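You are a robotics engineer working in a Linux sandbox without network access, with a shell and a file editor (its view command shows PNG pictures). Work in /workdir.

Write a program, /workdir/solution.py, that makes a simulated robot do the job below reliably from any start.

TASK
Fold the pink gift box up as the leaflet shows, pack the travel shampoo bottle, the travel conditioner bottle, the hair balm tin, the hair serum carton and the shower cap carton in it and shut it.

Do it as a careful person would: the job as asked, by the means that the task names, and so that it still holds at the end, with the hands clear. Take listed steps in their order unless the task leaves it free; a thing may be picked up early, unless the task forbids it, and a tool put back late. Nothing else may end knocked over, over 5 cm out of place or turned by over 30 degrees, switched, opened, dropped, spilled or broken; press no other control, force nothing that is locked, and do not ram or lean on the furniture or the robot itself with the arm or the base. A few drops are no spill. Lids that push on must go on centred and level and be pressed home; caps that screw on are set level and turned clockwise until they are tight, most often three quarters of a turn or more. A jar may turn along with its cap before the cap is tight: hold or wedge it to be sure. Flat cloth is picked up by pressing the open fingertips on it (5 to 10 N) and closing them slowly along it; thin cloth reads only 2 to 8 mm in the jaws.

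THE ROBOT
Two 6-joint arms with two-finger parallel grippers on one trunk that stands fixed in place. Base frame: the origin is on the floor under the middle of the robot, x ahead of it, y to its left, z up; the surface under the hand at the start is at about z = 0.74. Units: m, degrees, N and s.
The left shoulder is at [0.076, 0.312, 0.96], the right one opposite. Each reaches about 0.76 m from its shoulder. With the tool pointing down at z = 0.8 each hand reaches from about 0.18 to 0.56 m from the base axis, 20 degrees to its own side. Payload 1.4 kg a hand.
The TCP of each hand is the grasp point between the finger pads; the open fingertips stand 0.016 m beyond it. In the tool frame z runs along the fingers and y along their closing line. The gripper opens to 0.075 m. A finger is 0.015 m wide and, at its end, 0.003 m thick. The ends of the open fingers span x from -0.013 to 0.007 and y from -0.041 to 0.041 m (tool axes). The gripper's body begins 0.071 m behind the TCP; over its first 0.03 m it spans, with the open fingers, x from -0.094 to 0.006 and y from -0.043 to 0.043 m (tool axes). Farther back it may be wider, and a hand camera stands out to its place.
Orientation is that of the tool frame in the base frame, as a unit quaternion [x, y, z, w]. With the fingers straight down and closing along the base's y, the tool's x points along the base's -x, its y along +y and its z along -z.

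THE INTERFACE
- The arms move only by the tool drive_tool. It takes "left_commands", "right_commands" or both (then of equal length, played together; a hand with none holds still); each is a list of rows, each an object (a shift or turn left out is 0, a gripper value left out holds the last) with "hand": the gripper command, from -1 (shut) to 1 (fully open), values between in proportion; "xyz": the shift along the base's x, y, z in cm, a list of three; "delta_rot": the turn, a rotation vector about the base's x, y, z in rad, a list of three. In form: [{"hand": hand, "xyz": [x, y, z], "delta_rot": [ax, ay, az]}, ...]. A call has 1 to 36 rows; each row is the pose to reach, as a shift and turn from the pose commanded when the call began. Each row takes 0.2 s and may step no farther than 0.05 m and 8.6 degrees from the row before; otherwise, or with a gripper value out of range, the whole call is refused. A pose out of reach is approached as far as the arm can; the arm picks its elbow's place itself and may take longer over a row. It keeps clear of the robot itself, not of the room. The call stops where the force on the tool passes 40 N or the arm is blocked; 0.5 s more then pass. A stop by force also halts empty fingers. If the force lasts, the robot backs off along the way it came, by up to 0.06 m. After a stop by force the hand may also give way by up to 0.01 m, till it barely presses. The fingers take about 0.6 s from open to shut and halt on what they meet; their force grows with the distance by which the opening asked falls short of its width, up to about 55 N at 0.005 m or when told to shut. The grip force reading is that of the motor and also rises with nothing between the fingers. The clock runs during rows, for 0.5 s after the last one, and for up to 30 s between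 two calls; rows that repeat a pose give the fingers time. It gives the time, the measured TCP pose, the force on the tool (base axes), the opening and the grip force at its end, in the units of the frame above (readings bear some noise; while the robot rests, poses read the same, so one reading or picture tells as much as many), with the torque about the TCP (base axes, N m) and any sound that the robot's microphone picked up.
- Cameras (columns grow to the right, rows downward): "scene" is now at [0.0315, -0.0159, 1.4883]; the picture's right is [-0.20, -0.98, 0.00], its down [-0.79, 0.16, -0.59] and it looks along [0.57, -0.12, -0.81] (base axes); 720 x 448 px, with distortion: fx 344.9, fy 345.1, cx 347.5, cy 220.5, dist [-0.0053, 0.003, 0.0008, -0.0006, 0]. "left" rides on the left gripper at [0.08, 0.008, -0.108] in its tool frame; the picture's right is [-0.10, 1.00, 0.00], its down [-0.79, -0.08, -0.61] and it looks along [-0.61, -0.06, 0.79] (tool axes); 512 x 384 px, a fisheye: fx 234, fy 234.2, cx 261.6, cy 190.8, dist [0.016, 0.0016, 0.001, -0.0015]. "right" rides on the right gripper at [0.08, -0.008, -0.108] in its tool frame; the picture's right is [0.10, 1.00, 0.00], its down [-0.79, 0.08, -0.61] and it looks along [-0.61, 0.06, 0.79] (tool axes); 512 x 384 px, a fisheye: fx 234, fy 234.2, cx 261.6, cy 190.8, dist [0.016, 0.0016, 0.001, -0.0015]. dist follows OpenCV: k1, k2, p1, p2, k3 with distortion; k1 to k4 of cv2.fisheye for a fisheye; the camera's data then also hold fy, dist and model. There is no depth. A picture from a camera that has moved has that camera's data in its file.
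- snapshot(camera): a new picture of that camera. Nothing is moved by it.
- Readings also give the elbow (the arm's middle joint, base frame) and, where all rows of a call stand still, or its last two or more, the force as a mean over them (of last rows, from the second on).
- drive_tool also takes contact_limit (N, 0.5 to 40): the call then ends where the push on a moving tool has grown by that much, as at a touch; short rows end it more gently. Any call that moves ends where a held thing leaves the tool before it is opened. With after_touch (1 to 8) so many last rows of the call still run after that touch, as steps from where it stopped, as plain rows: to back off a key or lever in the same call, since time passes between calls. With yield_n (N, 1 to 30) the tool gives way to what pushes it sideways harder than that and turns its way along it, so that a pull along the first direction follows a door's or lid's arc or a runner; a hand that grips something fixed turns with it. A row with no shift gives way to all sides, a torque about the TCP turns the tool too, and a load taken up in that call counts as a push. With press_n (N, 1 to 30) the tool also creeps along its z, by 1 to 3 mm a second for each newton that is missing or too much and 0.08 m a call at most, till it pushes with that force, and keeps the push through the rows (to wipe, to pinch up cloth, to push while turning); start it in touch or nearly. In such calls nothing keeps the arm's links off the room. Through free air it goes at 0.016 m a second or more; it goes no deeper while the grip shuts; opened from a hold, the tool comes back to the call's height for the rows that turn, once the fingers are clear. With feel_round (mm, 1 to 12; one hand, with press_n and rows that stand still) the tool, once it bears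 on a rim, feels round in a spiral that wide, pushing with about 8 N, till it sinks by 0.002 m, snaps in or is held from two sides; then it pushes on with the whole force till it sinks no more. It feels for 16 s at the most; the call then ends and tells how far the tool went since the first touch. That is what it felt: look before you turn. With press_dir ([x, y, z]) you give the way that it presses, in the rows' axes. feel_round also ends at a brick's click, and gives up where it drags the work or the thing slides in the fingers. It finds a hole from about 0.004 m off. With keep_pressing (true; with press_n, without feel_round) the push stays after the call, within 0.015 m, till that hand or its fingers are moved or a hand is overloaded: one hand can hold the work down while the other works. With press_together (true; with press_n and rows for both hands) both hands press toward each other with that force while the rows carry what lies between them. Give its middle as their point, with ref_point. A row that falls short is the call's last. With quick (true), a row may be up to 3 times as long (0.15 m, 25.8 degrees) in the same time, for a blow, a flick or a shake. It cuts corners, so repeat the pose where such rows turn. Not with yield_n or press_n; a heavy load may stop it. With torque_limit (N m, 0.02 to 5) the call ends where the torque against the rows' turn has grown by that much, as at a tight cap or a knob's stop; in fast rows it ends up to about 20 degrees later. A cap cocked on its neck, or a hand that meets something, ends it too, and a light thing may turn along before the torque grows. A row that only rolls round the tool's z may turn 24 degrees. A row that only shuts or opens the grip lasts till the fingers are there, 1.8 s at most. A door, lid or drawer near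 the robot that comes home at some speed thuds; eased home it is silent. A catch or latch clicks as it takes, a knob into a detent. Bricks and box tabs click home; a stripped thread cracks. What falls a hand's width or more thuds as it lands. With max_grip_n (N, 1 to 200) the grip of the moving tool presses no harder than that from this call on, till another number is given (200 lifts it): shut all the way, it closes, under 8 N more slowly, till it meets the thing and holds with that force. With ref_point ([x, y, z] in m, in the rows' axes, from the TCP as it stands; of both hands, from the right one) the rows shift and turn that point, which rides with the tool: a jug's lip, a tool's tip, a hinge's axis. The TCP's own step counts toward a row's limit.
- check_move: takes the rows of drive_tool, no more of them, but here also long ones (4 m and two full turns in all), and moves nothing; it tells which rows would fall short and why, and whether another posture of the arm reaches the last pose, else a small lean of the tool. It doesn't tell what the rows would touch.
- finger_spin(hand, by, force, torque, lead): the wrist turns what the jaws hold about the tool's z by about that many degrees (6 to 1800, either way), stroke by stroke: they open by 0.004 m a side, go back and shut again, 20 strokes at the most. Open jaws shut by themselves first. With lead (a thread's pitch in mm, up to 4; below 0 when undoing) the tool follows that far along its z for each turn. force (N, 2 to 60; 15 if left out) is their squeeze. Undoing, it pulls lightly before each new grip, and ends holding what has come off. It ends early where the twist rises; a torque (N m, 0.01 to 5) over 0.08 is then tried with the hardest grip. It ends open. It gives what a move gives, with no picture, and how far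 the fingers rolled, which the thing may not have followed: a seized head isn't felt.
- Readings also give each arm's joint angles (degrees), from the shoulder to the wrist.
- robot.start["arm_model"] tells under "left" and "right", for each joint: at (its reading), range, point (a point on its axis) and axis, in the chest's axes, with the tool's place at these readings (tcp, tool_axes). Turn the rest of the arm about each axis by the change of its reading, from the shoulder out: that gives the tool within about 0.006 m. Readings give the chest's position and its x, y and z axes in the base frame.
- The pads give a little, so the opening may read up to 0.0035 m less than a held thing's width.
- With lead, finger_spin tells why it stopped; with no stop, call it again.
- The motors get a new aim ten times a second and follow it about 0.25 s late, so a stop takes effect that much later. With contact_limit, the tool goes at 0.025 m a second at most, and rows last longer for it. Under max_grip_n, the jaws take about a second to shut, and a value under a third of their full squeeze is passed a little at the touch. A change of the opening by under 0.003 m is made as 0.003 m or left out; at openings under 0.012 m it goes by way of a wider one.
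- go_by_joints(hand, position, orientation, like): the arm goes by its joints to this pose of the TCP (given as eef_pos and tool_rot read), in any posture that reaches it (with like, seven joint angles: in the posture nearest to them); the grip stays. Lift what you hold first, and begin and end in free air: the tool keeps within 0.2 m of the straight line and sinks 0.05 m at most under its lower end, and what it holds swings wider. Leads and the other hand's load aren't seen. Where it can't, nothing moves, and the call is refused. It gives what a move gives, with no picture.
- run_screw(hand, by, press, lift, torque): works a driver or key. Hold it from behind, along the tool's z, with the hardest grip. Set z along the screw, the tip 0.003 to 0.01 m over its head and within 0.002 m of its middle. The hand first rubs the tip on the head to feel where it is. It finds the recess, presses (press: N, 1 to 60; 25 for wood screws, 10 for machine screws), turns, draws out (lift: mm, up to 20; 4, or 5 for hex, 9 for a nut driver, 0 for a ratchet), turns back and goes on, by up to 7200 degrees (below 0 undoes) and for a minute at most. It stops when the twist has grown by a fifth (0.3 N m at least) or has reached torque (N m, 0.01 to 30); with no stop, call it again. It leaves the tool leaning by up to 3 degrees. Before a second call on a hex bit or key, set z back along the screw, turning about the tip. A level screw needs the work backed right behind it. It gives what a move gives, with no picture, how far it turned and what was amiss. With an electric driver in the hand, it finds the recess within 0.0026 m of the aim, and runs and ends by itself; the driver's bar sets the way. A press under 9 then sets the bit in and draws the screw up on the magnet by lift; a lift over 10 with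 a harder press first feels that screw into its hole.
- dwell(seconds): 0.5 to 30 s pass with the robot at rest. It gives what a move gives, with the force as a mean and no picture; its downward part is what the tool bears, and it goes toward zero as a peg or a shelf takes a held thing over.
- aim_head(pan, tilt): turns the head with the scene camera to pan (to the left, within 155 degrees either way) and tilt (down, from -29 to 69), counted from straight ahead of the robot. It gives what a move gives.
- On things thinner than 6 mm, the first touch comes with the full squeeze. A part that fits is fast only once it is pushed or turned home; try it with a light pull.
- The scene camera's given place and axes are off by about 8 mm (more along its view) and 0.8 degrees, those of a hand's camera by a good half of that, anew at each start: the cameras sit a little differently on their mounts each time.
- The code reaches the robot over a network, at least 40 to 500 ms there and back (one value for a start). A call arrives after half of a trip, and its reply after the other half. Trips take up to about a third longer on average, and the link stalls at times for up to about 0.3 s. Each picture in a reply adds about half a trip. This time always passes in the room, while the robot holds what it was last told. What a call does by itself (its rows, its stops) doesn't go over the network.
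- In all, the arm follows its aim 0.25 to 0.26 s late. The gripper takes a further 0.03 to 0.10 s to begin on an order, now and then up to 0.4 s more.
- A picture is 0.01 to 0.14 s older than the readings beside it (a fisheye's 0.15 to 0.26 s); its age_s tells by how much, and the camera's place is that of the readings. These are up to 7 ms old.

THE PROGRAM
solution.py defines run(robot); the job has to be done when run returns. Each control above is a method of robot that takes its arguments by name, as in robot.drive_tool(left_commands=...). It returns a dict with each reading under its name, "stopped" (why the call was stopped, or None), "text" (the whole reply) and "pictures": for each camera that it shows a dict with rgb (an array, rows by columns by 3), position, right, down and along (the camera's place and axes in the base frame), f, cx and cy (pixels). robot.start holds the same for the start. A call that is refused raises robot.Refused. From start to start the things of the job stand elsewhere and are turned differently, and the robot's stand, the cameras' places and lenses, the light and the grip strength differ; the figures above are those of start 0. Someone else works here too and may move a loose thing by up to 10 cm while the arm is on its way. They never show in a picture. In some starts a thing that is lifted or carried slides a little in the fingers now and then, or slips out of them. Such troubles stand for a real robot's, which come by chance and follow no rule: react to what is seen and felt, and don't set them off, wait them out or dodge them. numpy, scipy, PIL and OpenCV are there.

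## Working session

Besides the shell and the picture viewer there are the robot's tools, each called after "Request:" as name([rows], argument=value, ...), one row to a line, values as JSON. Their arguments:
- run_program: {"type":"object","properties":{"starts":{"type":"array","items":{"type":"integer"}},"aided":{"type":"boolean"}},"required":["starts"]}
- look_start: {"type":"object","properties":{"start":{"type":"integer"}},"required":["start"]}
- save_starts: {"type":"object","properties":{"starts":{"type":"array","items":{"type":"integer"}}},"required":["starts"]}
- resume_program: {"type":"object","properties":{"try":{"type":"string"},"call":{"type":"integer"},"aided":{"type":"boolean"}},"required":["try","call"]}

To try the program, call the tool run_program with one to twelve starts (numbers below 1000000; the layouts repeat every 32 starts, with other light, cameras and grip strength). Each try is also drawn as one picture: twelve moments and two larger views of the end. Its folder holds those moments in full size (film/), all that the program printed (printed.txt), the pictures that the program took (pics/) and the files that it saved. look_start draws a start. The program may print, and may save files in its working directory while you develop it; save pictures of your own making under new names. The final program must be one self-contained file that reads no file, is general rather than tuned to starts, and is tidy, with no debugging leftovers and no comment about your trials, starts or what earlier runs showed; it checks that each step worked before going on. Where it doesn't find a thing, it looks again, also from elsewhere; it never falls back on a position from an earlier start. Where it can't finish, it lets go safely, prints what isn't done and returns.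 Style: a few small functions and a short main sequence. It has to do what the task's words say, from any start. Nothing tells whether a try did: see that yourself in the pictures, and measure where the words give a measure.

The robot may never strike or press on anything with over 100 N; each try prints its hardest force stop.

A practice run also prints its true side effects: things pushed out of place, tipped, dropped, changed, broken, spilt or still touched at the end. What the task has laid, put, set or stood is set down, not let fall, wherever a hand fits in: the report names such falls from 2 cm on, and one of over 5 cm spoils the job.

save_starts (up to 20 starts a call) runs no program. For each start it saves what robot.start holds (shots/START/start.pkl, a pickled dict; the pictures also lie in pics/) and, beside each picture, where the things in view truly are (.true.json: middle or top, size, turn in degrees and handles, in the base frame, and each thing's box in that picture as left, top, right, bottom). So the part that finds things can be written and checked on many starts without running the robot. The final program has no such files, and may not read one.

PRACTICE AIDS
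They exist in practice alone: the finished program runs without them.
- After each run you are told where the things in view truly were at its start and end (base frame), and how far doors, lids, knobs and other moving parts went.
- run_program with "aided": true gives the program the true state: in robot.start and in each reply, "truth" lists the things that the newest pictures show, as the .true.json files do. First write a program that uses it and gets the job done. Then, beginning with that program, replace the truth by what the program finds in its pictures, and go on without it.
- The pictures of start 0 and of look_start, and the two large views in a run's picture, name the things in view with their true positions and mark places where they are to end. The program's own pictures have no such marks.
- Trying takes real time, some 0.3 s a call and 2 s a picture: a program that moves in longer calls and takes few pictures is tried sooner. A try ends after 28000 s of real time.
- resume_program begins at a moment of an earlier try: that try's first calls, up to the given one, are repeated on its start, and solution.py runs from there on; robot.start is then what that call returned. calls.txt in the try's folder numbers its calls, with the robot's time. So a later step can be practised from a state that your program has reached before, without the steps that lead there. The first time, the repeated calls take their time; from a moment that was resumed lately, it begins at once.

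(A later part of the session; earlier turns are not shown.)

Request:
run_program(starts=[0,1,2,3,4,5], aided=true)

```text
start 0: the program ran to its end; ended at 437 s after 238 calls; force stops 0; side effects: care box is still touched; care box right side is still touched; picture: runs/067_start0/film.png
truly, at the start (base frame, m): pink gift box middle [0.461, -0.174, 0.741], turned 164.0 degrees; travel shampoo bottle middle [0.52, 0.21, 0.75], turned -56.0 degrees; pink gift box inside top [0.461, -0.176, 0.743], turned 164.0 degrees; travel conditioner bottle middle [0.324, 0.156, 0.75], turned 165.0 degrees; hair balm tin middle [0.475, 0.343, 0.75], turned 72.0 degrees; hair serum carton middle [0.641, 0.108, 0.75], turned 29.0 degrees; shower cap carton middle [0.51, 0.11, 0.749], turned -103.0 degrees; pink gift box right side middle [0.35, -0.141, 0.741], turned to 0.0 degrees (shut 90.0, open 0.0); pink gift box right front ear middle [0.381, -0.034, 0.741], turned to -0.0 degrees (shut 90.0, open 0.0); pink gift box right back ear middle [0.319, -0.248, 0.741], turned to 0.0 degrees (shut 90.0, open 0.0); pink gift box front wall middle [0.492, -0.067, 0.741], turned to -0.0 degrees (shut 90.0, open 0.0); pink gift box wall top middle [0.5, -0.04, 0.741], turned to -0.0 degrees (shut 90.0, open 0.0); pink gift box inner wall middle [0.508, -0.014, 0.741], turned to 0.0 degrees (shut 90.0, open 0.0); pink gift box back wall middle [0.43, -0.281, 0.741], turned to -0.0 degrees (shut 90.0, open 0.0); pink gift box right lid wing middle [0.298, -0.356, 0.741], turned to 0.0 degrees (shut 90.0, open 0.0); pink gift box left side middle [0.573, -0.207, 0.741], turned to 0.0 degrees (shut 90.0, open 0.0)
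truly, at the end (base frame, m): pink gift box middle [0.384, -0.117, 0.741], turned 175.0 degrees; travel shampoo bottle middle [0.52, 0.21, 0.75], turned -56.0 degrees; pink gift box inside top [0.384, -0.119, 0.743], turned 175.0 degrees; travel conditioner bottle middle [0.297, 0.239, 0.75], turned 89.0 degrees; hair balm tin middle [0.475, 0.343, 0.75], turned 72.0 degrees; shower cap carton middle [0.368, 0.178, 0.749], turned -90.0 degrees; pink gift box right back ear middle [0.283, -0.219, 0.766], turned to -0.6 degrees (shut 90.0, open 0.0); pink gift box wall top middle [0.392, -0.034, 0.791], turned to 82.0 degrees (shut 90.0, open 0.0); pink gift box right side middle [0.293, -0.109, 0.766], turned to 89.4 degrees (shut 90.0, open 0.0); pink gift box inner wall middle [0.392, -0.038, 0.767], turned to 97.1 degrees (shut 90.0, open 0.0); pink gift box front wall middle [0.392, -0.031, 0.766], turned to 89.5 degrees (shut 90.0, open 0.0); pink gift box right front ear middle [0.33, -0.028, 0.766], turned to 89.6 degrees (shut 90.0, open 0.0); pink gift box left front ear middle [0.455, -0.04, 0.767], turned to 89.6 degrees (shut 90.0, open 0.0); pink gift box back wall middle [0.374, -0.228, 0.742], turned to 0.3 degrees (shut 90.0, open 0.0); pink gift box left side middle [0.476, -0.125, 0.766], turned to 88.8 degrees (shut 90.0, open 0.0); pink gift box right lid wing middle [0.259, -0.327, 0.742], turned to 1.3 degrees (shut 90.0, open 0.0)
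truly, parts that move: pink gift box right side turns from 90 (shut) to 0 (open) degrees: 0 at the start, -0.1 to 142.5 on the way, 89.4 at the end; pink gift box right front ear turns from 90 (shut) to 0 (open) degrees: -0 at the start, -13.3 to 164.4 on the way, 89.6 at the end; pink gift box right back ear turns from 90 (shut) to 0 (open) degrees: 0 at the start, -13.5 to 0.5 on the way, -0.6 at the end; pink gift box front wall turns from 90 (shut) to 0 (open) degrees: -0 at the start, -0.1 to 91 on the way, 89.5 at the end; pink gift box wall top turns from 90 (shut) to 0 (open) degrees: -0 at the start, -0.3 to 96.2 on the way, 82 at the end; pink gift box inner wall turns from 90 (shut) to 0 (open) degrees: 0 at the start, 0 to 108.9 on the way, 97.1 at the end; pink gift box back wall turns from 90 (shut) to 0 (open) degrees: -0 at the start, -0.1 to 13 on the way, 0.3 at the end; pink gift box right lid wing turns from 90 (shut) to 0 (open) degrees: 0 at the start, 0 to 1.4 on the way, 1.3 at the end

start 1: the program ran to its end; ended at 419 s after 213 calls; force stops 0; side effects: none; picture: runs/067_start1/film.png
truly, at the start (base frame, m): pink gift box middle [0.458, -0.279, 0.741], turned 165.0 degrees; travel shampoo bottle middle [0.366, 0.044, 0.75], turned 57.0 degrees; pink gift box inside top [0.458, -0.281, 0.743], turned 165.0 degrees; travel conditioner bottle middle [0.658, 0.142, 0.75], turned 110.0 degrees; hair balm tin middle [0.549, 0.246, 0.75], turned -28.0 degrees; hair serum carton middle [0.619, -0.045, 0.75], turned 175.0 degrees; shower cap carton middle [0.524, 0.043, 0.749], turned 123.0 degrees; pink gift box right front ear middle [0.375, -0.141, 0.741], turned to -0.0 degrees (shut 90.0, open 0.0);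 pink gift box right side middle [0.346, -0.25, 0.741], turned to 0.0 degrees (shut 90.0, open 0.0); pink gift box front wall middle [0.487, -0.172, 0.741], turned to -0.0 degrees (shut 90.0, open 0.0); pink gift box wall top middle [0.494, -0.145, 0.741], turned to -0.0 degrees (shut 90.0, open 0.0); pink gift box right back ear middle [0.318, -0.357, 0.741], turned to 0.0 degrees (shut 90.0, open 0.0); pink gift box inner wall middle [0.501, -0.118, 0.741], turned to -0.0 degrees (shut 90.0, open 0.0); pink gift box back wall middle [0.43, -0.387, 0.741], turned to -0.0 degrees (shut 90.0, open 0.0); pink gift box left front ear middle [0.599, -0.2, 0.741], turned to -0.0 degrees (shut 90.0, open 0.0); pink gift box right lid wing middle [0.299, -0.466, 0.741], turned to 0.0 degrees (shut 90.0, open 0.0)
truly, at the end (base frame, m): pink gift box middle [0.406, -0.11, 0.742], turned 172.0 degrees; travel shampoo bottle middle [0.313, 0.195, 0.75], turned 90.0 degrees; pink gift box inside top [0.406, -0.112, 0.743], turned 172.0 degrees; hair serum carton middle [0.46, 0.18, 0.75], turned 89.0 degrees; shower cap carton middle [0.389, 0.177, 0.749], turned 90.0 degrees; pink gift box lid middle [0.376, -0.325, 0.741], turned to 0.0 degrees (shut 90.0, open 0.0); pink gift box wall top middle [0.426, 0.028, 0.741], turned to 0.1 degrees (shut 90.0, open 0.0); pink gift box front wall middle [0.422, 0.0, 0.742], turned to -0.1 degrees (shut 90.0, open 0.0); pink gift box inner wall middle [0.43, 0.055, 0.742], turned to 0.1 degrees (shut 90.0, open 0.0); pink gift box right front ear middle [0.308, 0.018, 0.746], turned to 1.1 degrees (shut 90.0, open 0.0); pink gift box back wall middle [0.391, -0.22, 0.742], turned to 0.0 degrees (shut 90.0, open 0.0); pink gift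 box right lid wing middle [0.27, -0.313, 0.742], turned to 1.4 degrees (shut 90.0, open 0.0); pink gift box left lid wing middle [0.48, -0.343, 0.742], turned to 0.2 degrees (shut 90.0, open 0.0); pink gift box lid flap middle [0.361, -0.426, 0.742], turned to 0.1 degrees (shut 90.0, open 0.0); pink gift box left front ear middle [0.537, -0.015, 0.745], turned to 0.0 degrees (shut 90.0, open 0.0); pink gift box right back ear middle [0.276, -0.203, 0.745], turned to 0.2 degrees (shut 90.0, open 0.0)
truly, parts that move: pink gift box right front ear turns from 90 (shut) to 0 (open) degrees: -0 at the start, -0 to 1.2 on the way, 1.1 at the end; pink gift box right side turns from 90 (shut) to 0 (open) degrees: 0 at the start, -0.1 to 42.2 on the way, 8.5 at the end; pink gift box front wall turns from 90 (shut) to 0 (open) degrees: -0 at the start, -0.5 to 1.8 on the way, -0.1 at the end; pink gift box wall top turns from 90 (shut) to 0 (open) degrees: -0 at the start, -0 to 1.1 on the way, 0.1 at the end; pink gift box right back ear turns from 90 (shut) to 0 (open) degrees: 0 at the start, 0 to 0.2 on the way, 0.2 at the end; pink gift box inner wall turns from 90 (shut) to 0 (open) degrees: -0 at the start, -0 to 0.1 on the way, 0.1 at the end; pink gift box back wall turns from 90 (shut) to 0 (open) degrees: -0 at the start, -0.1 to 11.6 on the way, 0 at the end; pink gift box left front ear turns from 90 (shut) to 0 (open) degrees: -0 at the start, -0 to -0 on the way, 0 at the end
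Stopped: three tries to fold the far side failed. Not done: fold the far side, fold the near side, fold the far front ear, fold the near front ear, fold the front wall, lock the front wall

start 2: the program ran to its end; ended at 323 s after 168 calls; force stops 0; side effects: none; picture: runs/067_start2/film.png
truly, at the start (base frame, m): pink gift box middle [0.405, -0.216, 0.741], turned -142.0 degrees; travel shampoo bottle middle [0.409, 0.049, 0.75], turned -15.0 degrees; pink gift box inside top [0.406, -0.217, 0.743], turned -142.0 degrees; travel conditioner bottle middle [0.402, 0.155, 0.75], turned -165.0 degrees; hair balm tin middle [0.522, 0.046, 0.75], turned 54.0 degrees; hair serum carton middle [0.623, -0.026, 0.75], turned 170.0 degrees; shower cap carton middle [0.55, 0.176, 0.749], turned 145.0 degrees; pink gift box wall top middle [0.319, -0.106, 0.741], turned to -0.0 degrees (shut 90.0, open 0.0); pink gift box front wall middle [0.336, -0.128, 0.741], turned to -0.0 degrees (shut 90.0, open 0.0); pink gift box inner wall middle [0.302, -0.084, 0.741], turned to 0.0 degrees (shut 90.0, open 0.0); pink gift box right front ear middle [0.244, -0.199, 0.741], turned to -0.0 degrees (shut 90.0, open 0.0); pink gift box left front ear middle [0.427, -0.055, 0.741], turned to -0.0 degrees (shut 90.0, open 0.0); pink gift box right side middle [0.313, -0.287, 0.741], turned to 0.0 degrees (shut 90.0, open 0.0); pink gift box left side middle [0.496, -0.144, 0.741], turned to 0.0 degrees (shut 90.0, open 0.0); pink gift box back wall middle [0.473, -0.303, 0.741], turned to -0.0 degrees (shut 90.0, open 0.0); pink gift box right back ear middle [0.382, -0.374, 0.741], turned to 0.0 degrees (shut 90.0, open 0.0)
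truly, at the end (base frame, m): pink gift box middle [0.385, -0.114, 0.742], turned -180.0 degrees; travel shampoo bottle middle [0.365, 0.19, 0.75], turned -89.0 degrees; pink gift box inside top [0.385, -0.116, 0.743], turned -180.0 degrees; travel conditioner bottle middle [0.292, 0.19, 0.75], turned 91.0 degrees; hair balm tin middle [0.442, 0.171, 0.75], turned -8.0 degrees; hair serum carton middle [0.429, 0.258, 0.75], turned 91.0 degrees; shower cap carton middle [0.55, 0.176, 0.749], turned 145.0 degrees; pink gift box lid middle [0.386, -0.331, 0.741], turned to 0.0 degrees (shut 90.0, open 0.0); pink gift box wall top middle [0.384, 0.025, 0.742], turned to 0.1 degrees (shut 90.0, open 0.0); pink gift box front wall middle [0.384, -0.003, 0.742], turned to -0.1 degrees (shut 90.0, open 0.0); pink gift box inner wall middle [0.384, 0.052, 0.742], turned to 0.2 degrees (shut 90.0, open 0.0); pink gift box back wall middle [0.385, -0.225, 0.742], turned to -0.0 degrees (shut 90.0, open 0.0); pink gift box right front ear middle [0.268, -0.002, 0.742], turned to 0.0 degrees (shut 90.0, open 0.0); pink gift box right lid wing middle [0.28, -0.335, 0.742], turned to 0.2 degrees (shut 90.0, open 0.0); pink gift box lid flap middle [0.386, -0.433, 0.742], turned to 0.4 degrees (shut 90.0, open 0.0); pink gift box left lid wing middle [0.492, -0.334, 0.742], turned to 0.8 degrees (shut 90.0, open 0.0)
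truly, parts that move: pink gift box wall top turns from 90 (shut) to 0 (open) degrees: -0 at the start, -0.2 to 0.5 on the way, 0.1 at the end; pink gift box front wall turns from 90 (shut) to 0 (open) degrees: -0 at the start, -0.2 to -0 on the way, -0.1 at the end; pink gift box inner wall turns from 90 (shut) to 0 (open) degrees: 0 at the start, 0 to 0.2 on the way, 0.2 at the end; pink gift box right front ear turns from 90 (shut) to 0 (open) degrees: -0 at the start, -0 to -0 on the way, 0 at the end; pink gift box left front ear turns from 90 (shut) to 0 (open) degrees: -0 at the start, -0 to -0 on the way, 0 at the end; pink gift box right side turns from 90 (shut) to 0 (open) degrees: 0 at the start, 0 to 0 on the way, 0 at the end; pink gift box left side turns from 90 (shut) to 0 (open) degrees: 0 at the start, 0 to 0 on the way, 0 at the end; pink gift box back wall turns from 90 (shut) to 0 (open) degrees: -0 at the start, -0 to -0 on the way, -0 at the end
Stopped: three tries to lay the box out failed. Not done: lay the box out, calibrate the arms, fold the far side, fold the near side, fold the far front ear, fold the near front ear, fold the front wall, lock the front wall

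start 3: the program ran to its end; ended at 546 s after 237 calls; force stops 2, the hardest at 43 N; side effects: care box is still touched; care box right side is still touched; picture: runs/067_start3/film.png
truly, at the start (base frame, m): pink gift box middle [0.466, -0.191, 0.741], turned -169.0 degrees; travel shampoo bottle middle [0.433, 0.159, 0.75], turned -39.0 degrees; pink gift box inside top [0.467, -0.192, 0.743], turned -169.0 degrees; travel conditioner bottle middle [0.256, 0.093, 0.75], turned -95.0 degrees; hair balm tin middle [0.319, 0.217, 0.75], turned -7.0 degrees; hair serum carton middle [0.606, 0.055, 0.75], turned -70.0 degrees; shower cap carton middle [0.56, 0.261, 0.749], turned 174.0 degrees; pink gift box right front ear middle [0.331, -0.103, 0.741], turned to -0.0 degrees (shut 90.0, open 0.0); pink gift box right side middle [0.352, -0.213, 0.741], turned to 0.0 degrees (shut 90.0, open 0.0); pink gift box front wall middle [0.445, -0.082, 0.741], turned to -0.0 degrees (shut 90.0, open 0.0); pink gift box wall top middle [0.439, -0.054, 0.741], turned to -0.0 degrees (shut 90.0, open 0.0); pink gift box inner wall middle [0.434, -0.027, 0.741], turned to -0.0 degrees (shut 90.0, open 0.0); pink gift box right back ear middle [0.374, -0.322, 0.741], turned to 0.0 degrees (shut 90.0, open 0.0); pink gift box left front ear middle [0.558, -0.058, 0.741], turned to -0.0 degrees (shut 90.0, open 0.0); pink gift box back wall middle [0.488, -0.3, 0.741], turned to -0.0 degrees (shut 90.0, open 0.0); pink gift box left side middle [0.58, -0.168, 0.741], turned to 0.0 degrees (shut 90.0, open 0.0)
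truly, at the end (base frame, m): pink gift box middle [0.401, -0.118, 0.741], turned 173.0 degrees; travel shampoo bottle middle [0.402, 0.259, 0.75], turned -91.0 degrees; pink gift box inside top [0.401, -0.12, 0.743], turned 173.0 degrees; travel conditioner bottle middle [0.317, 0.305, 0.75], turned -89.0 degrees; pink gift box right back ear middle [0.297, -0.217, 0.766], turned to -0.7 degrees (shut 90.0, open 0.0); pink gift box inner wall middle [0.415, -0.003, 0.803], turned to 28.3 degrees (shut 90.0, open 0.0); pink gift box right side middle [0.31, -0.107, 0.766], turned to 89.5 degrees (shut 90.0, open 0.0); pink gift box wall top middle [0.416, 0.005, 0.777], turned to 42.0 degrees (shut 90.0, open 0.0); pink gift box front wall middle [0.413, -0.013, 0.758], turned to 40.4 degrees (shut 90.0, open 0.0); pink gift box right front ear middle [0.349, -0.029, 0.766], turned to 90.8 degrees (shut 90.0, open 0.0); pink gift box left front ear middle [0.476, -0.048, 0.77], turned to 99.2 degrees (shut 90.0, open 0.0); pink gift box back wall middle [0.388, -0.229, 0.742], turned to 0.3 degrees (shut 90.0, open 0.0); pink gift box left side middle [0.495, -0.129, 0.766], turned to 82.1 degrees (shut 90.0, open 0.0); pink gift box right lid wing middle [0.27, -0.325, 0.742], turned to 1.1 degrees (shut 90.0, open 0.0); pink gift box lid middle [0.376, -0.334, 0.742], turned to -0.3 degrees (shut 90.0, open 0.0); pink gift box left back ear middle [0.483, -0.239, 0.766], turned to -0.7 degrees (shut 90.0, open 0.0)
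truly, parts that move: pink gift box right front ear turns from 90 (shut) to 0 (open) degrees: -0 at the start, -12.6 to 159 on the way, 90.8 at the end; pink gift box right side turns from 90 (shut) to 0 (open) degrees: 0 at the start, -0.2 to 140.6 on the way, 89.5 at the end; pink gift box front wall turns from 90 (shut) to 0 (open) degrees: -0 at the start, -0 to 91.3 on the way, 40.4 at the end; pink gift box wall top turns from 90 (shut) to 0 (open) degrees: -0 at the start, -0.2 to 94.6 on the way, 42 at the end; pink gift box inner wall turns from 90 (shut) to 0 (open) degrees: -0 at the start, -0 to 65.3 on the way, 28.3 at the end; pink gift box right back ear turns from 90 (shut) to 0 (open) degrees: 0 at the start, -12.6 to 0.3 on the way, -0.7 at the end; pink gift box left front ear turns from 90 (shut) to 0 (open) degrees: -0 at the start, -6.7 to 171.7 on the way, 99.2 at the end; pink gift box back wall turns from 90 (shut) to 0 (open) degrees: -0 at the start, -0.1 to 11.4 on the way, 0.3 at the end
Stopped: three tries to lock the front wall failed. Not done: lock the front wall

start 4: the program ran to its end; ended at 543 s after 303 calls; force stops 1, the hardest at 44 N; side effects: care box right side is still touched; picture: runs/067_start4/film.png
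truly, at the start (base frame, m): pink gift box middle [0.412, -0.222, 0.741], turned 160.0 degrees; travel shampoo bottle middle [0.323, 0.179, 0.75], turned -129.0 degrees; pink gift box inside top [0.412, -0.223, 0.743], turned 160.0 degrees; travel conditioner bottle middle [0.485, 0.041, 0.75], turned -62.0 degrees; hair balm tin middle [0.426, 0.2, 0.75], turned 29.0 degrees; hair serum carton middle [0.587, 0.077, 0.75], turned -118.0 degrees; shower cap carton middle [0.589, 0.204, 0.749], turned -88.0 degrees; pink gift box right side middle [0.303, -0.181, 0.741], turned to 0.0 degrees (shut 90.0, open 0.0); pink gift box right front ear middle [0.343, -0.076, 0.741], turned to -0.0 degrees (shut 90.0, open 0.0); pink gift box front wall middle [0.451, -0.117, 0.741], turned to -0.0 degrees (shut 90.0, open 0.0); pink gift box wall top middle [0.461, -0.091, 0.741], turned to -0.0 degrees (shut 90.0, open 0.0); pink gift box right back ear middle [0.265, -0.285, 0.741], turned to 0.0 degrees (shut 90.0, open 0.0); pink gift box back wall middle [0.373, -0.326, 0.741], turned to -0.0 degrees (shut 90.0, open 0.0); pink gift box inner wall middle [0.47, -0.065, 0.741], turned to 0.0 degrees (shut 90.0, open 0.0); pink gift box left side middle [0.521, -0.262, 0.741], turned to 0.0 degrees (shut 90.0, open 0.0); pink gift box left front ear middle [0.56, -0.157, 0.741], turned to -0.0 degrees (shut 90.0, open 0.0)
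truly, at the end (base frame, m): pink gift box middle [0.389, -0.122, 0.741], turned 174.0 degrees; travel shampoo bottle middle [0.323, 0.179, 0.75], turned -129.0 degrees; pink gift box inside top [0.388, -0.123, 0.743], turned 174.0 degrees; hair serum carton middle [0.354, 0.277, 0.75], turned 90.0 degrees; pink gift box inner wall middle [0.398, -0.029, 0.794], turned to 57.5 degrees (shut 90.0, open 0.0); pink gift box right back ear middle [0.287, -0.223, 0.766], turned to -0.1 degrees (shut 90.0, open 0.0); pink gift box wall top middle [0.4, -0.005, 0.783], turned to 53.1 degrees (shut 90.0, open 0.0); pink gift box front wall middle [0.399, -0.02, 0.761], turned to 50.5 degrees (shut 90.0, open 0.0); pink gift box right side middle [0.298, -0.113, 0.766], turned to 90.7 degrees (shut 90.0, open 0.0); pink gift box left front ear middle [0.462, -0.048, 0.769], turned to 95.2 degrees (shut 90.0, open 0.0); pink gift box right front ear middle [0.335, -0.034, 0.766], turned to 91.9 degrees (shut 90.0, open 0.0); pink gift box back wall middle [0.378, -0.232, 0.742], turned to 0.2 degrees (shut 90.0, open 0.0); pink gift box left side middle [0.483, -0.131, 0.766], turned to 83.2 degrees (shut 90.0, open 0.0); pink gift box right lid wing middle [0.262, -0.331, 0.742], turned to 1.2 degrees (shut 90.0, open 0.0); pink gift box lid middle [0.368, -0.338, 0.742], turned to -0.2 degrees (shut 90.0, open 0.0); pink gift box left back ear middle [0.472, -0.241, 0.766], turned to -0.5 degrees (shut 90.0, open 0.0)
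truly, parts that move: pink gift box right side turns from 90 (shut) to 0 (open) degrees: 0 at the start, -0.2 to 142.6 on the way, 90.7 at the end; pink gift box right front ear turns from 90 (shut) to 0 (open) degrees: -0 at the start, -13.4 to 161.7 on the way, 91.9 at the end; pink gift box front wall turns from 90 (shut) to 0 (open) degrees: -0 at the start, -0.1 to 91 on the way, 50.5 at the end; pink gift box wall top turns from 90 (shut) to 0 (open) degrees: -0 at the start, -0.2 to 98.3 on the way, 53.1 at the end; pink gift box right back ear turns from 90 (shut) to 0 (open) degrees: 0 at the start, -13.7 to 0.2 on the way, -0.1 at the end; pink gift box back wall turns from 90 (shut) to 0 (open) degrees: -0 at the start, -0.1 to 12.2 on the way, 0.2 at the end; pink gift box inner wall turns from 90 (shut) to 0 (open) degrees: 0 at the start, 0 to 108.9 on the way, 57.5 at the end; pink gift box left side turns from 90 (shut) to 0 (open) degrees: 0 at the start, 0 to 142 on the way, 83.2 at the end
Stopped: three tries to lock the front wall failed. Not done: lock the front wall

start 5: the program ran to its end; ended at 281 s after 157 calls; force stops 0; side effects: none; picture: runs/067_start5/film.png
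truly, at the start (base frame, m): pink gift box middle [0.428, -0.12, 0.741], turned 155.0 degrees; travel shampoo bottle middle [0.525, 0.15, 0.75], turned 101.0 degrees; pink gift box inside top [0.427, -0.121, 0.743], turned 155.0 degrees; travel conditioner bottle middle [0.281, 0.181, 0.75], turned 168.0 degrees; hair balm tin middle [0.596, 0.313, 0.75], turned -132.0 degrees; hair serum carton middle [0.614, 0.111, 0.75], turned 29.0 degrees; shower cap carton middle [0.422, 0.267, 0.749], turned -170.0 degrees; pink gift box right side middle [0.323, -0.07, 0.741], turned to 0.0 degrees (shut 90.0, open 0.0); pink gift box right back ear middle [0.275, -0.17, 0.741], turned to 0.0 degrees (shut 90.0, open 0.0); pink gift box right front ear middle [0.371, 0.032, 0.741], turned to -0.0 degrees (shut 90.0, open 0.0); pink gift box back wall middle [0.38, -0.22, 0.741], turned to -0.0 degrees (shut 90.0, open 0.0); pink gift box front wall middle [0.475, -0.019, 0.741], turned to -0.0 degrees (shut 90.0, open 0.0); pink gift box wall top middle [0.487, 0.006, 0.741], turned to -0.0 degrees (shut 90.0, open 0.0); pink gift box inner wall middle [0.499, 0.031, 0.741], turned to -0.0 degrees (shut 90.0, open 0.0); pink gift box right lid wing middle [0.237, -0.273, 0.741], turned to 0.0 degrees (shut 90.0, open 0.0); pink gift box left side middle [0.532, -0.17, 0.741], turned to 0.0 degrees (shut 90.0, open 0.0)
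truly, at the end (base frame, m): pink gift box middle [0.397, -0.12, 0.742], turned 171.0 degrees; travel shampoo bottle middle [0.3, 0.262, 0.75], turned 89.0 degrees; pink gift box inside top [0.397, -0.122, 0.743], turned 171.0 degrees; travel conditioner bottle middle [0.281, 0.181, 0.75], turned 168.0 degrees; hair serum carton middle [0.519, 0.162, 0.75], turned 11.0 degrees; shower cap carton middle [0.422, 0.267, 0.749], turned -170.0 degrees; pink gift box lid middle [0.365, -0.335, 0.741], turned to 0.0 degrees (shut 90.0, open 0.0); pink gift box wall top middle [0.418, 0.018, 0.742], turned to 0.4 degrees (shut 90.0, open 0.0); pink gift box front wall middle [0.413, -0.01, 0.742], turned to -0.1 degrees (shut 90.0, open 0.0); pink gift box inner wall middle [0.422, 0.045, 0.742], turned to 0.2 degrees (shut 90.0, open 0.0); pink gift box right front ear middle [0.299, 0.009, 0.742], turned to 0.0 degrees (shut 90.0, open 0.0); pink gift box back wall middle [0.38, -0.23, 0.742], turned to -0.0 degrees (shut 90.0, open 0.0); pink gift box right lid wing middle [0.259, -0.322, 0.742], turned to 0.2 degrees (shut 90.0, open 0.0); pink gift box left lid wing middle [0.469, -0.354, 0.742], turned to 0.2 degrees (shut 90.0, open 0.0); pink gift box lid flap middle [0.349, -0.435, 0.742], turned to 0.1 degrees (shut 90.0, open 0.0); pink gift box left front ear middle [0.528, -0.026, 0.742], turned to 0.0 degrees (shut 90.0, open 0.0)
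truly, parts that move: pink gift box right side turns from 90 (shut) to 0 (open) degrees: 0 at the start, 0 to 0 on the way, 0 at the end; pink gift box right back ear turns from 90 (shut) to 0 (open) degrees: 0 at the start, 0 to 0 on the way, 0 at the end; pink gift box right front ear turns from 90 (shut) to 0 (open) degrees: -0 at the start, -0 to -0 on the way, 0 at the end; pink gift box back wall turns from 90 (shut) to 0 (open) degrees: -0 at the start, -0.1 to -0 on the way, -0 at the end; pink gift box front wall turns from 90 (shut) to 0 (open) degrees: -0 at the start, -0.2 to -0 on the way, -0.1 at the end; pink gift box wall top turns from 90 (shut) to 0 (open) degrees: -0 at the start, -0 to 0.7 on the way, 0.4 at the end; pink gift box inner wall turns from 90 (shut) to 0 (open) degrees: -0 at the start, -0 to 0.2 on the way, 0.2 at the end; pink gift box right lid wing turns from 90 (shut) to 0 (open) degrees: 0 at the start, 0 to 0.2 on the way, 0.2 at the end
Stopped: three tries to lay the box out failed. Not done: lay the box out, calibrate the arms, fold the far side, fold the near side, fold the far front ear, fold the near front ear, fold the front wall, lock the front wall
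```

```bash
cd /workdir; for s in 0 1 2 3 4 5; do echo "--- $s"; grep '^==' runs/067_start$s/log.txt | sed 's/ call / c/; s/robot //; s/ real.*s$//' | tr '\n' ' ' | sed 's/== ->/->/g' | cut -c1-1500; echo; done
```

```text
--- 0
== 0 find the box c0 0s -> True  == 1 make room c28 45s -> True  == 2 lay the box out c72 139s -> True  == 3 calibrate the arms c84 165s -> True  == 4 fold the far side c123 250s -> False RS8 LS7 == 4 fold the far side c146 293s -> True RS7 LS81 == 5 fold the near side c170 332s -> True RS83 LS89 == 6 fold the far front ear c190 361s -> True RS83 LS89 LF93 == 7 fold the near front ear c202 382s -> True RS89 LS81 RF93 LF93 == 8 fold the front wall c219 410s -> True RS89 LS88 RF90 LF90 FW90 WT74 IW104 == 9 lock the front wall c234 430s -> True RS89 LS89 RF90 LF90 FW90 WT82 IW97 == end 437s real 1009s from 16:53:27 

--- 1
== 0 find the box c0 0s -> True  == 1 make room c28 51s -> True  == 2 lay the box out c72 153s -> True  == 3 calibrate the arms c95 200s -> True  == 4 fold the far side c134 294s -> False RS8 LS9 == 4 fold the far side c153 331s -> False RS8 LS9 == 4 fold the far side c183 372s -> False RS8 LS9 == end 418s real 872s from 16:53:30 

--- 2
== 0 find the box c0 0s -> True  == 1 make room c28 52s -> True  == 2 lay the box out c78 172s -> False  == 2 lay the box out c108 229s -> False  == 2 lay the box out c138 276s -> False  == end 323s real 643s from 16:54:25 

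--- 3
== 0 find the box c0 0s -> True  == 1 make room c28 60s -> True  == 2 lay the box out c67 158s -> True  == 3 calibrate the arms c73 180s -> True  == 4 fold the far side c112 286s -> False RS3 LS13 == 4 fold the far side c132 332s -> True RS7 LS82 == 5 fold the near side c151 372s -> False RS19 LS90 == 5 fold the near side c170 404s -> True RS83 LS90 == 6 fold the far front ear c184 432s -> True RS82 LS89 LF99 == 7 fold the near front ear c193 455s -> True RS89 LS82 RF91 LF99 == 8 fold the front wall c210 491s -> True RS90 LS84 RF90 LF87 FW68 WT63 IW39 == 9 lock the front wall c225 519s -> False RS90 LS82 RF91 LF99 FW52 WT52 IW34 == 9 lock the front wall c229 528s -> False RS90 LS82 RF91 LF99 FW40 WT44 IW29 == 9 lock the front wall c233 537s -> False RS90 LS82 RF91 LF99 FW40 WT42 IW28 == end 546s real 1263s from 16:53:29 

--- 4
== 0 find the box c0 0s -> True  == 1 make room c28 46s -> True  == 2 lay the box out c88 171s -> True  == 3 calibrate the arms c100 196s -> True  == 4 fold the far side c139 281s -> False RS2 LS9 == 4 fold the far side c163 321s -> False RS9 LS9 == 4 fold the far side c190 364s -> True RS7 LS83 == 5 fold the near side c227 422s -> True RS83 LS90 == 6 fold the far front ear c250 454s -> True RS83 LS90 LF95 == 7 fold the near front ear c259 474s -> True RS91 LS83 RF92 LF95 == 8 fold the front wall c276 502s -> True RS91 LS84 RF90 LF88 FW58 WT54 IW58 == 9 lock the front wall c291 523s -> False RS91 LS83 RF90 LF95 FW51 WT53 IW58 == 9 lock the front wall c295 530s -> False RS91 LS83 RF92 LF95 FW46 WT53 IW58 == 9 lock the front wall c299 536s -> False RS91 LS83 RF92 LF95 FW50 WT53 IW58 == end 543s real 1161s from 16:54:25 

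--- 5
== 0 find the box c0 0s -> True  == 1 make room c28 50s -> True  == 2 lay the box out c67 142s -> False  == 2 lay the box out c97 195s -> False  == 2 lay the box out c127 238s -> False  == end 281s real 607s from 16:53:25 
```

```bash
cd /workdir; for s in 2 5 1; do echo "--- $s"; sed -n '/^== 2 /,/^== 3 /p' runs/067_start$s/log.txt | grep -E 'slide_blank:|locate err|==' | cut -c1-170 | head -32; done
```

```text
--- 2
== 2 lay the box out call 78 robot 172s real 325s
  = locate err[4 -3 0] 
82 190s lay_out>slide_blank:1009  l[-8 0 1]a2F[4 2 -6]o0 r[8 -7 1]a2F[-2 3 -6]o0 | box[33 91 2 -32 0]
83 192s lay_out>slide_blank:1012  l[-2 2 -2]a1F[0 1 0]o0 r[-2 -1 -2]a0F[1 1 0]o0 | 
  = locate err[6 -1 0] 
  = locate err[7 -1 0] 
88 200s lay_out>slide_blank:1009  l[-14 1 0]a2F[5 0 -7]o0 r[10 -2 1]a2F[-3 1 -6]o0 | box[-2 7 2 -4 0]
89 202s lay_out>slide_blank:1012  l[-3 2 -3]a1F[-1 2 0]o0 r[1 0 -1]a0F[0 1 1]o0 | 
  = locate err[6 -1 0] 
  = locate err[6 -1 0] 
94 209s lay_out>slide_blank:1009  l[-13 0 0]a2F[5 0 -9]o0 r[13 -1 1]a2F[-4 2 -8]o0 | 
95 211s lay_out>slide_blank:1012  l[-3 2 -3]a1F[-2 2 0]o0 r[0 1 -1]a0F[0 0 1]o0 | 
  = locate err[6 -1 0] 
  = locate err[6 -1 0] 
100 218s lay_out>slide_blank:1009  l[-11 0 1]a2F[4 0 -7]o0 r[11 -2 1]a2F[-4 1 -7]o0 | 
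101 220s lay_out>slide_blank:1012  l[-2 0 -4]a1F[1 -1 1]o0 r[-1 -2 -2]a0F[0 0 0]o0 | 
  = locate err[6 -2 -1] 
  = locate err[6 -2 -1] 
106 228s lay_out>slide_blank:1009  l[-11 0 0]a2F[4 1 -8]o0 r[10 -2 1]a2F[-4 1 -7]o0 | 
107 229s lay_out>slide_blank:1012  l[-3 1 -3]a1F[0 0 0]o0 r[-1 -1 -1]a0F[-1 1 1]o0 | 
  = locate err[6 -2 0] 
== -> False 
== 2 lay the box out call 108 robot 229s real 450s
  = locate err[6 -2 0] 
112 237s lay_out>slide_blank:1009  l[-11 1 1]a1F[5 -1 -10]o0 r[9 -1 1]a2F[-5 1 -6]o0 | 
113 239s lay_out>slide_blank:1012  l[-2 2 -1]a0F[-2 1 1]o0 r[-2 0 -3]a0F[1 1 -1]o0 | 
  = locate err[6 -1 0] 
  = locate err[6 -1 0] 
118 246s lay_out>slide_blank:1009  l[-12 1 0]a2F[4 1 -9]o0 r[11 -1 1]a2F[-4 0 -8]o0 | 
119 248s lay_out>slide_blank:1012  l[-4 2 -3]a1F[0 1 0]o0 r[0 -1 -2]a0F[0 1 1]o0 | 
  = locate err[6 -1 0] 
  = locate err[6 -1 0] 
--- 5
== 2 lay the box out call 67 robot 142s real 292s
  = locate err[1 6 1] 
71 158s lay_out>slide_blank:1009  l[13 5 1]a3F[-4 -2 -8]o0 r[-5 -4 2]a1F[4 0 -6]o0 | box[-19 -15 2 10 0]
72 159s lay_out>slide_blank:1012  l[-4 0 -4]a1F[1 0 2]o0 r[-1 0 -3]a0F[0 0 1]o0 | 
  = locate err[4 5 2] 
  = locate err[4 5 2] 
77 167s lay_out>slide_blank:1009  l[16 3 1]a3F[-4 -2 -9]o0 r[-5 -2 1]a1F[4 1 -10]o0 | box[-10 -6 2 2 0]
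78 169s lay_out>slide_blank:1012  l[-4 2 -3]a1F[0 0 1]o0 r[-3 0 -3]a0F[0 0 0]o0 | 
  = locate err[4 5 1] 
  = locate err[4 5 1] 
83 176s lay_out>slide_blank:1009  l[14 3 2]a3F[-6 1 -6]o0 r[-6 -2 1]a1F[5 0 -10]o0 | 
84 178s lay_out>slide_blank:1012  l[-3 1 -4]a1F[0 -1 0]o0 r[-1 -1 -1]a0F[1 -1 1]o0 | 
  = locate err[3 5 1] 
  = locate err[3 5 1] 
89 185s lay_out>slide_blank:1009  l[14 2 2]a3F[-5 0 -6]o0 r[-6 -2 1]a1F[3 0 -10]o0 | 
90 186s lay_out>slide_blank:1012  l[-4 2 -3]a1F[-2 1 1]o0 r[-2 0 -1]a0F[0 0 1]o0 | 
  = locate err[4 5 1] 
  = locate err[4 5 1] 
95 193s lay_out>slide_blank:1009  l[15 3 1]a3F[-5 -1 -7]o0 r[-7 -1 1]a1F[4 0 -9]o0 | 
96 195s lay_out>slide_blank:1012  l[-3 -2 -4]a0F[-2 0 0]o0 r[-2 0 -2]a0F[0 -1 1]o0 | 
  = locate err[4 5 1] 
== -> False 
== 2 lay the box out call 97 robot 195s real 400s
  = locate err[4 5 1] 
101 202s lay_out>slide_blank:1009  l[17 4 1]a3F[-5 -1 -9]o0 r[-7 -1 1]a1F[3 0 -10]o0 | 
102 204s lay_out>slide_blank:1012  l[-1 -2 -4]a1F[1 0 0]o0 r[-2 0 -2]a1F[0 -2 1]o0 | 
  = locate err[4 5 1] 
  = locate err[3 5 1] 
107 210s lay_out>slide_blank:1009  l[15 4 2]a2F[-4 -1 -8]o0 r[-6 -1 1]a1F[4 0 -9]o0 | 
108 212s lay_out>slide_blank:1012  l[-1 1 -5]a0F[1 0 1]o0 r[-2 0 1]a0F[1 0 -1]o0 | 
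  = locate err[4 5 1] 
  = locate err[4 5 1] 
--- 1
== 2 lay the box out call 72 robot 153s real 312s
  = locate err[-2 -7 1] 
75 166s lay_out>slide_blank:1009  r[4 -5 1]a1F[0 3 -7]o0 | box[-61 156 1 -4 0]
76 168s lay_out>slide_blank:1012  r[0 -1 -2]a1F[1 0 1]o0 | 
  = locate err[-3 -8 0] 
  = locate err[-3 -8 0] 
81 180s lay_out>slide_blank:1009  l[12 2 1]a2F[-4 0 -7]o0 r[1 1 1]a1F[4 1 -7]o0 | box[-17 10 2 9 0]
82 181s lay_out>slide_blank:1012  l[-2 1 -4]a1F[0 0 0]o0 r[0 -1 -1]a0F[-2 -1 1]o0 | 
  = locate err[-4 -7 0] 
  = locate err[-4 -7 0] 
87 189s lay_out>slide_blank:1009  l[15 0 1]a3F[-5 0 -6]o0 r[-2 -1 1]a0F[1 -1 -9]o0 | box[0 7 2 1 0]
88 191s lay_out>slide_blank:1012  l[-4 3 -6]a1F[1 0 0]o0 r[-1 0 -2]a0F[0 0 1]o0 | 
  = locate err[-5 -7 0] 
  = locate err[-5 -7 0] 
93 198s lay_out>slide_blank:1009  l[13 -1 1]a2F[-5 0 -8]o0 r[-3 0 1]a1F[2 0 -8]o0 | box[3 8 2 0 0]
94 200s lay_out>slide_blank:1012  l[-2 2 -7]a1F[-2 1 0]o0 r[-1 0 -1]a0F[0 0 2]o0 | 
  = locate err[-5 -8 1] 
== -> True 
== 3 calibrate the arms call 95 robot 200s real 414s
```

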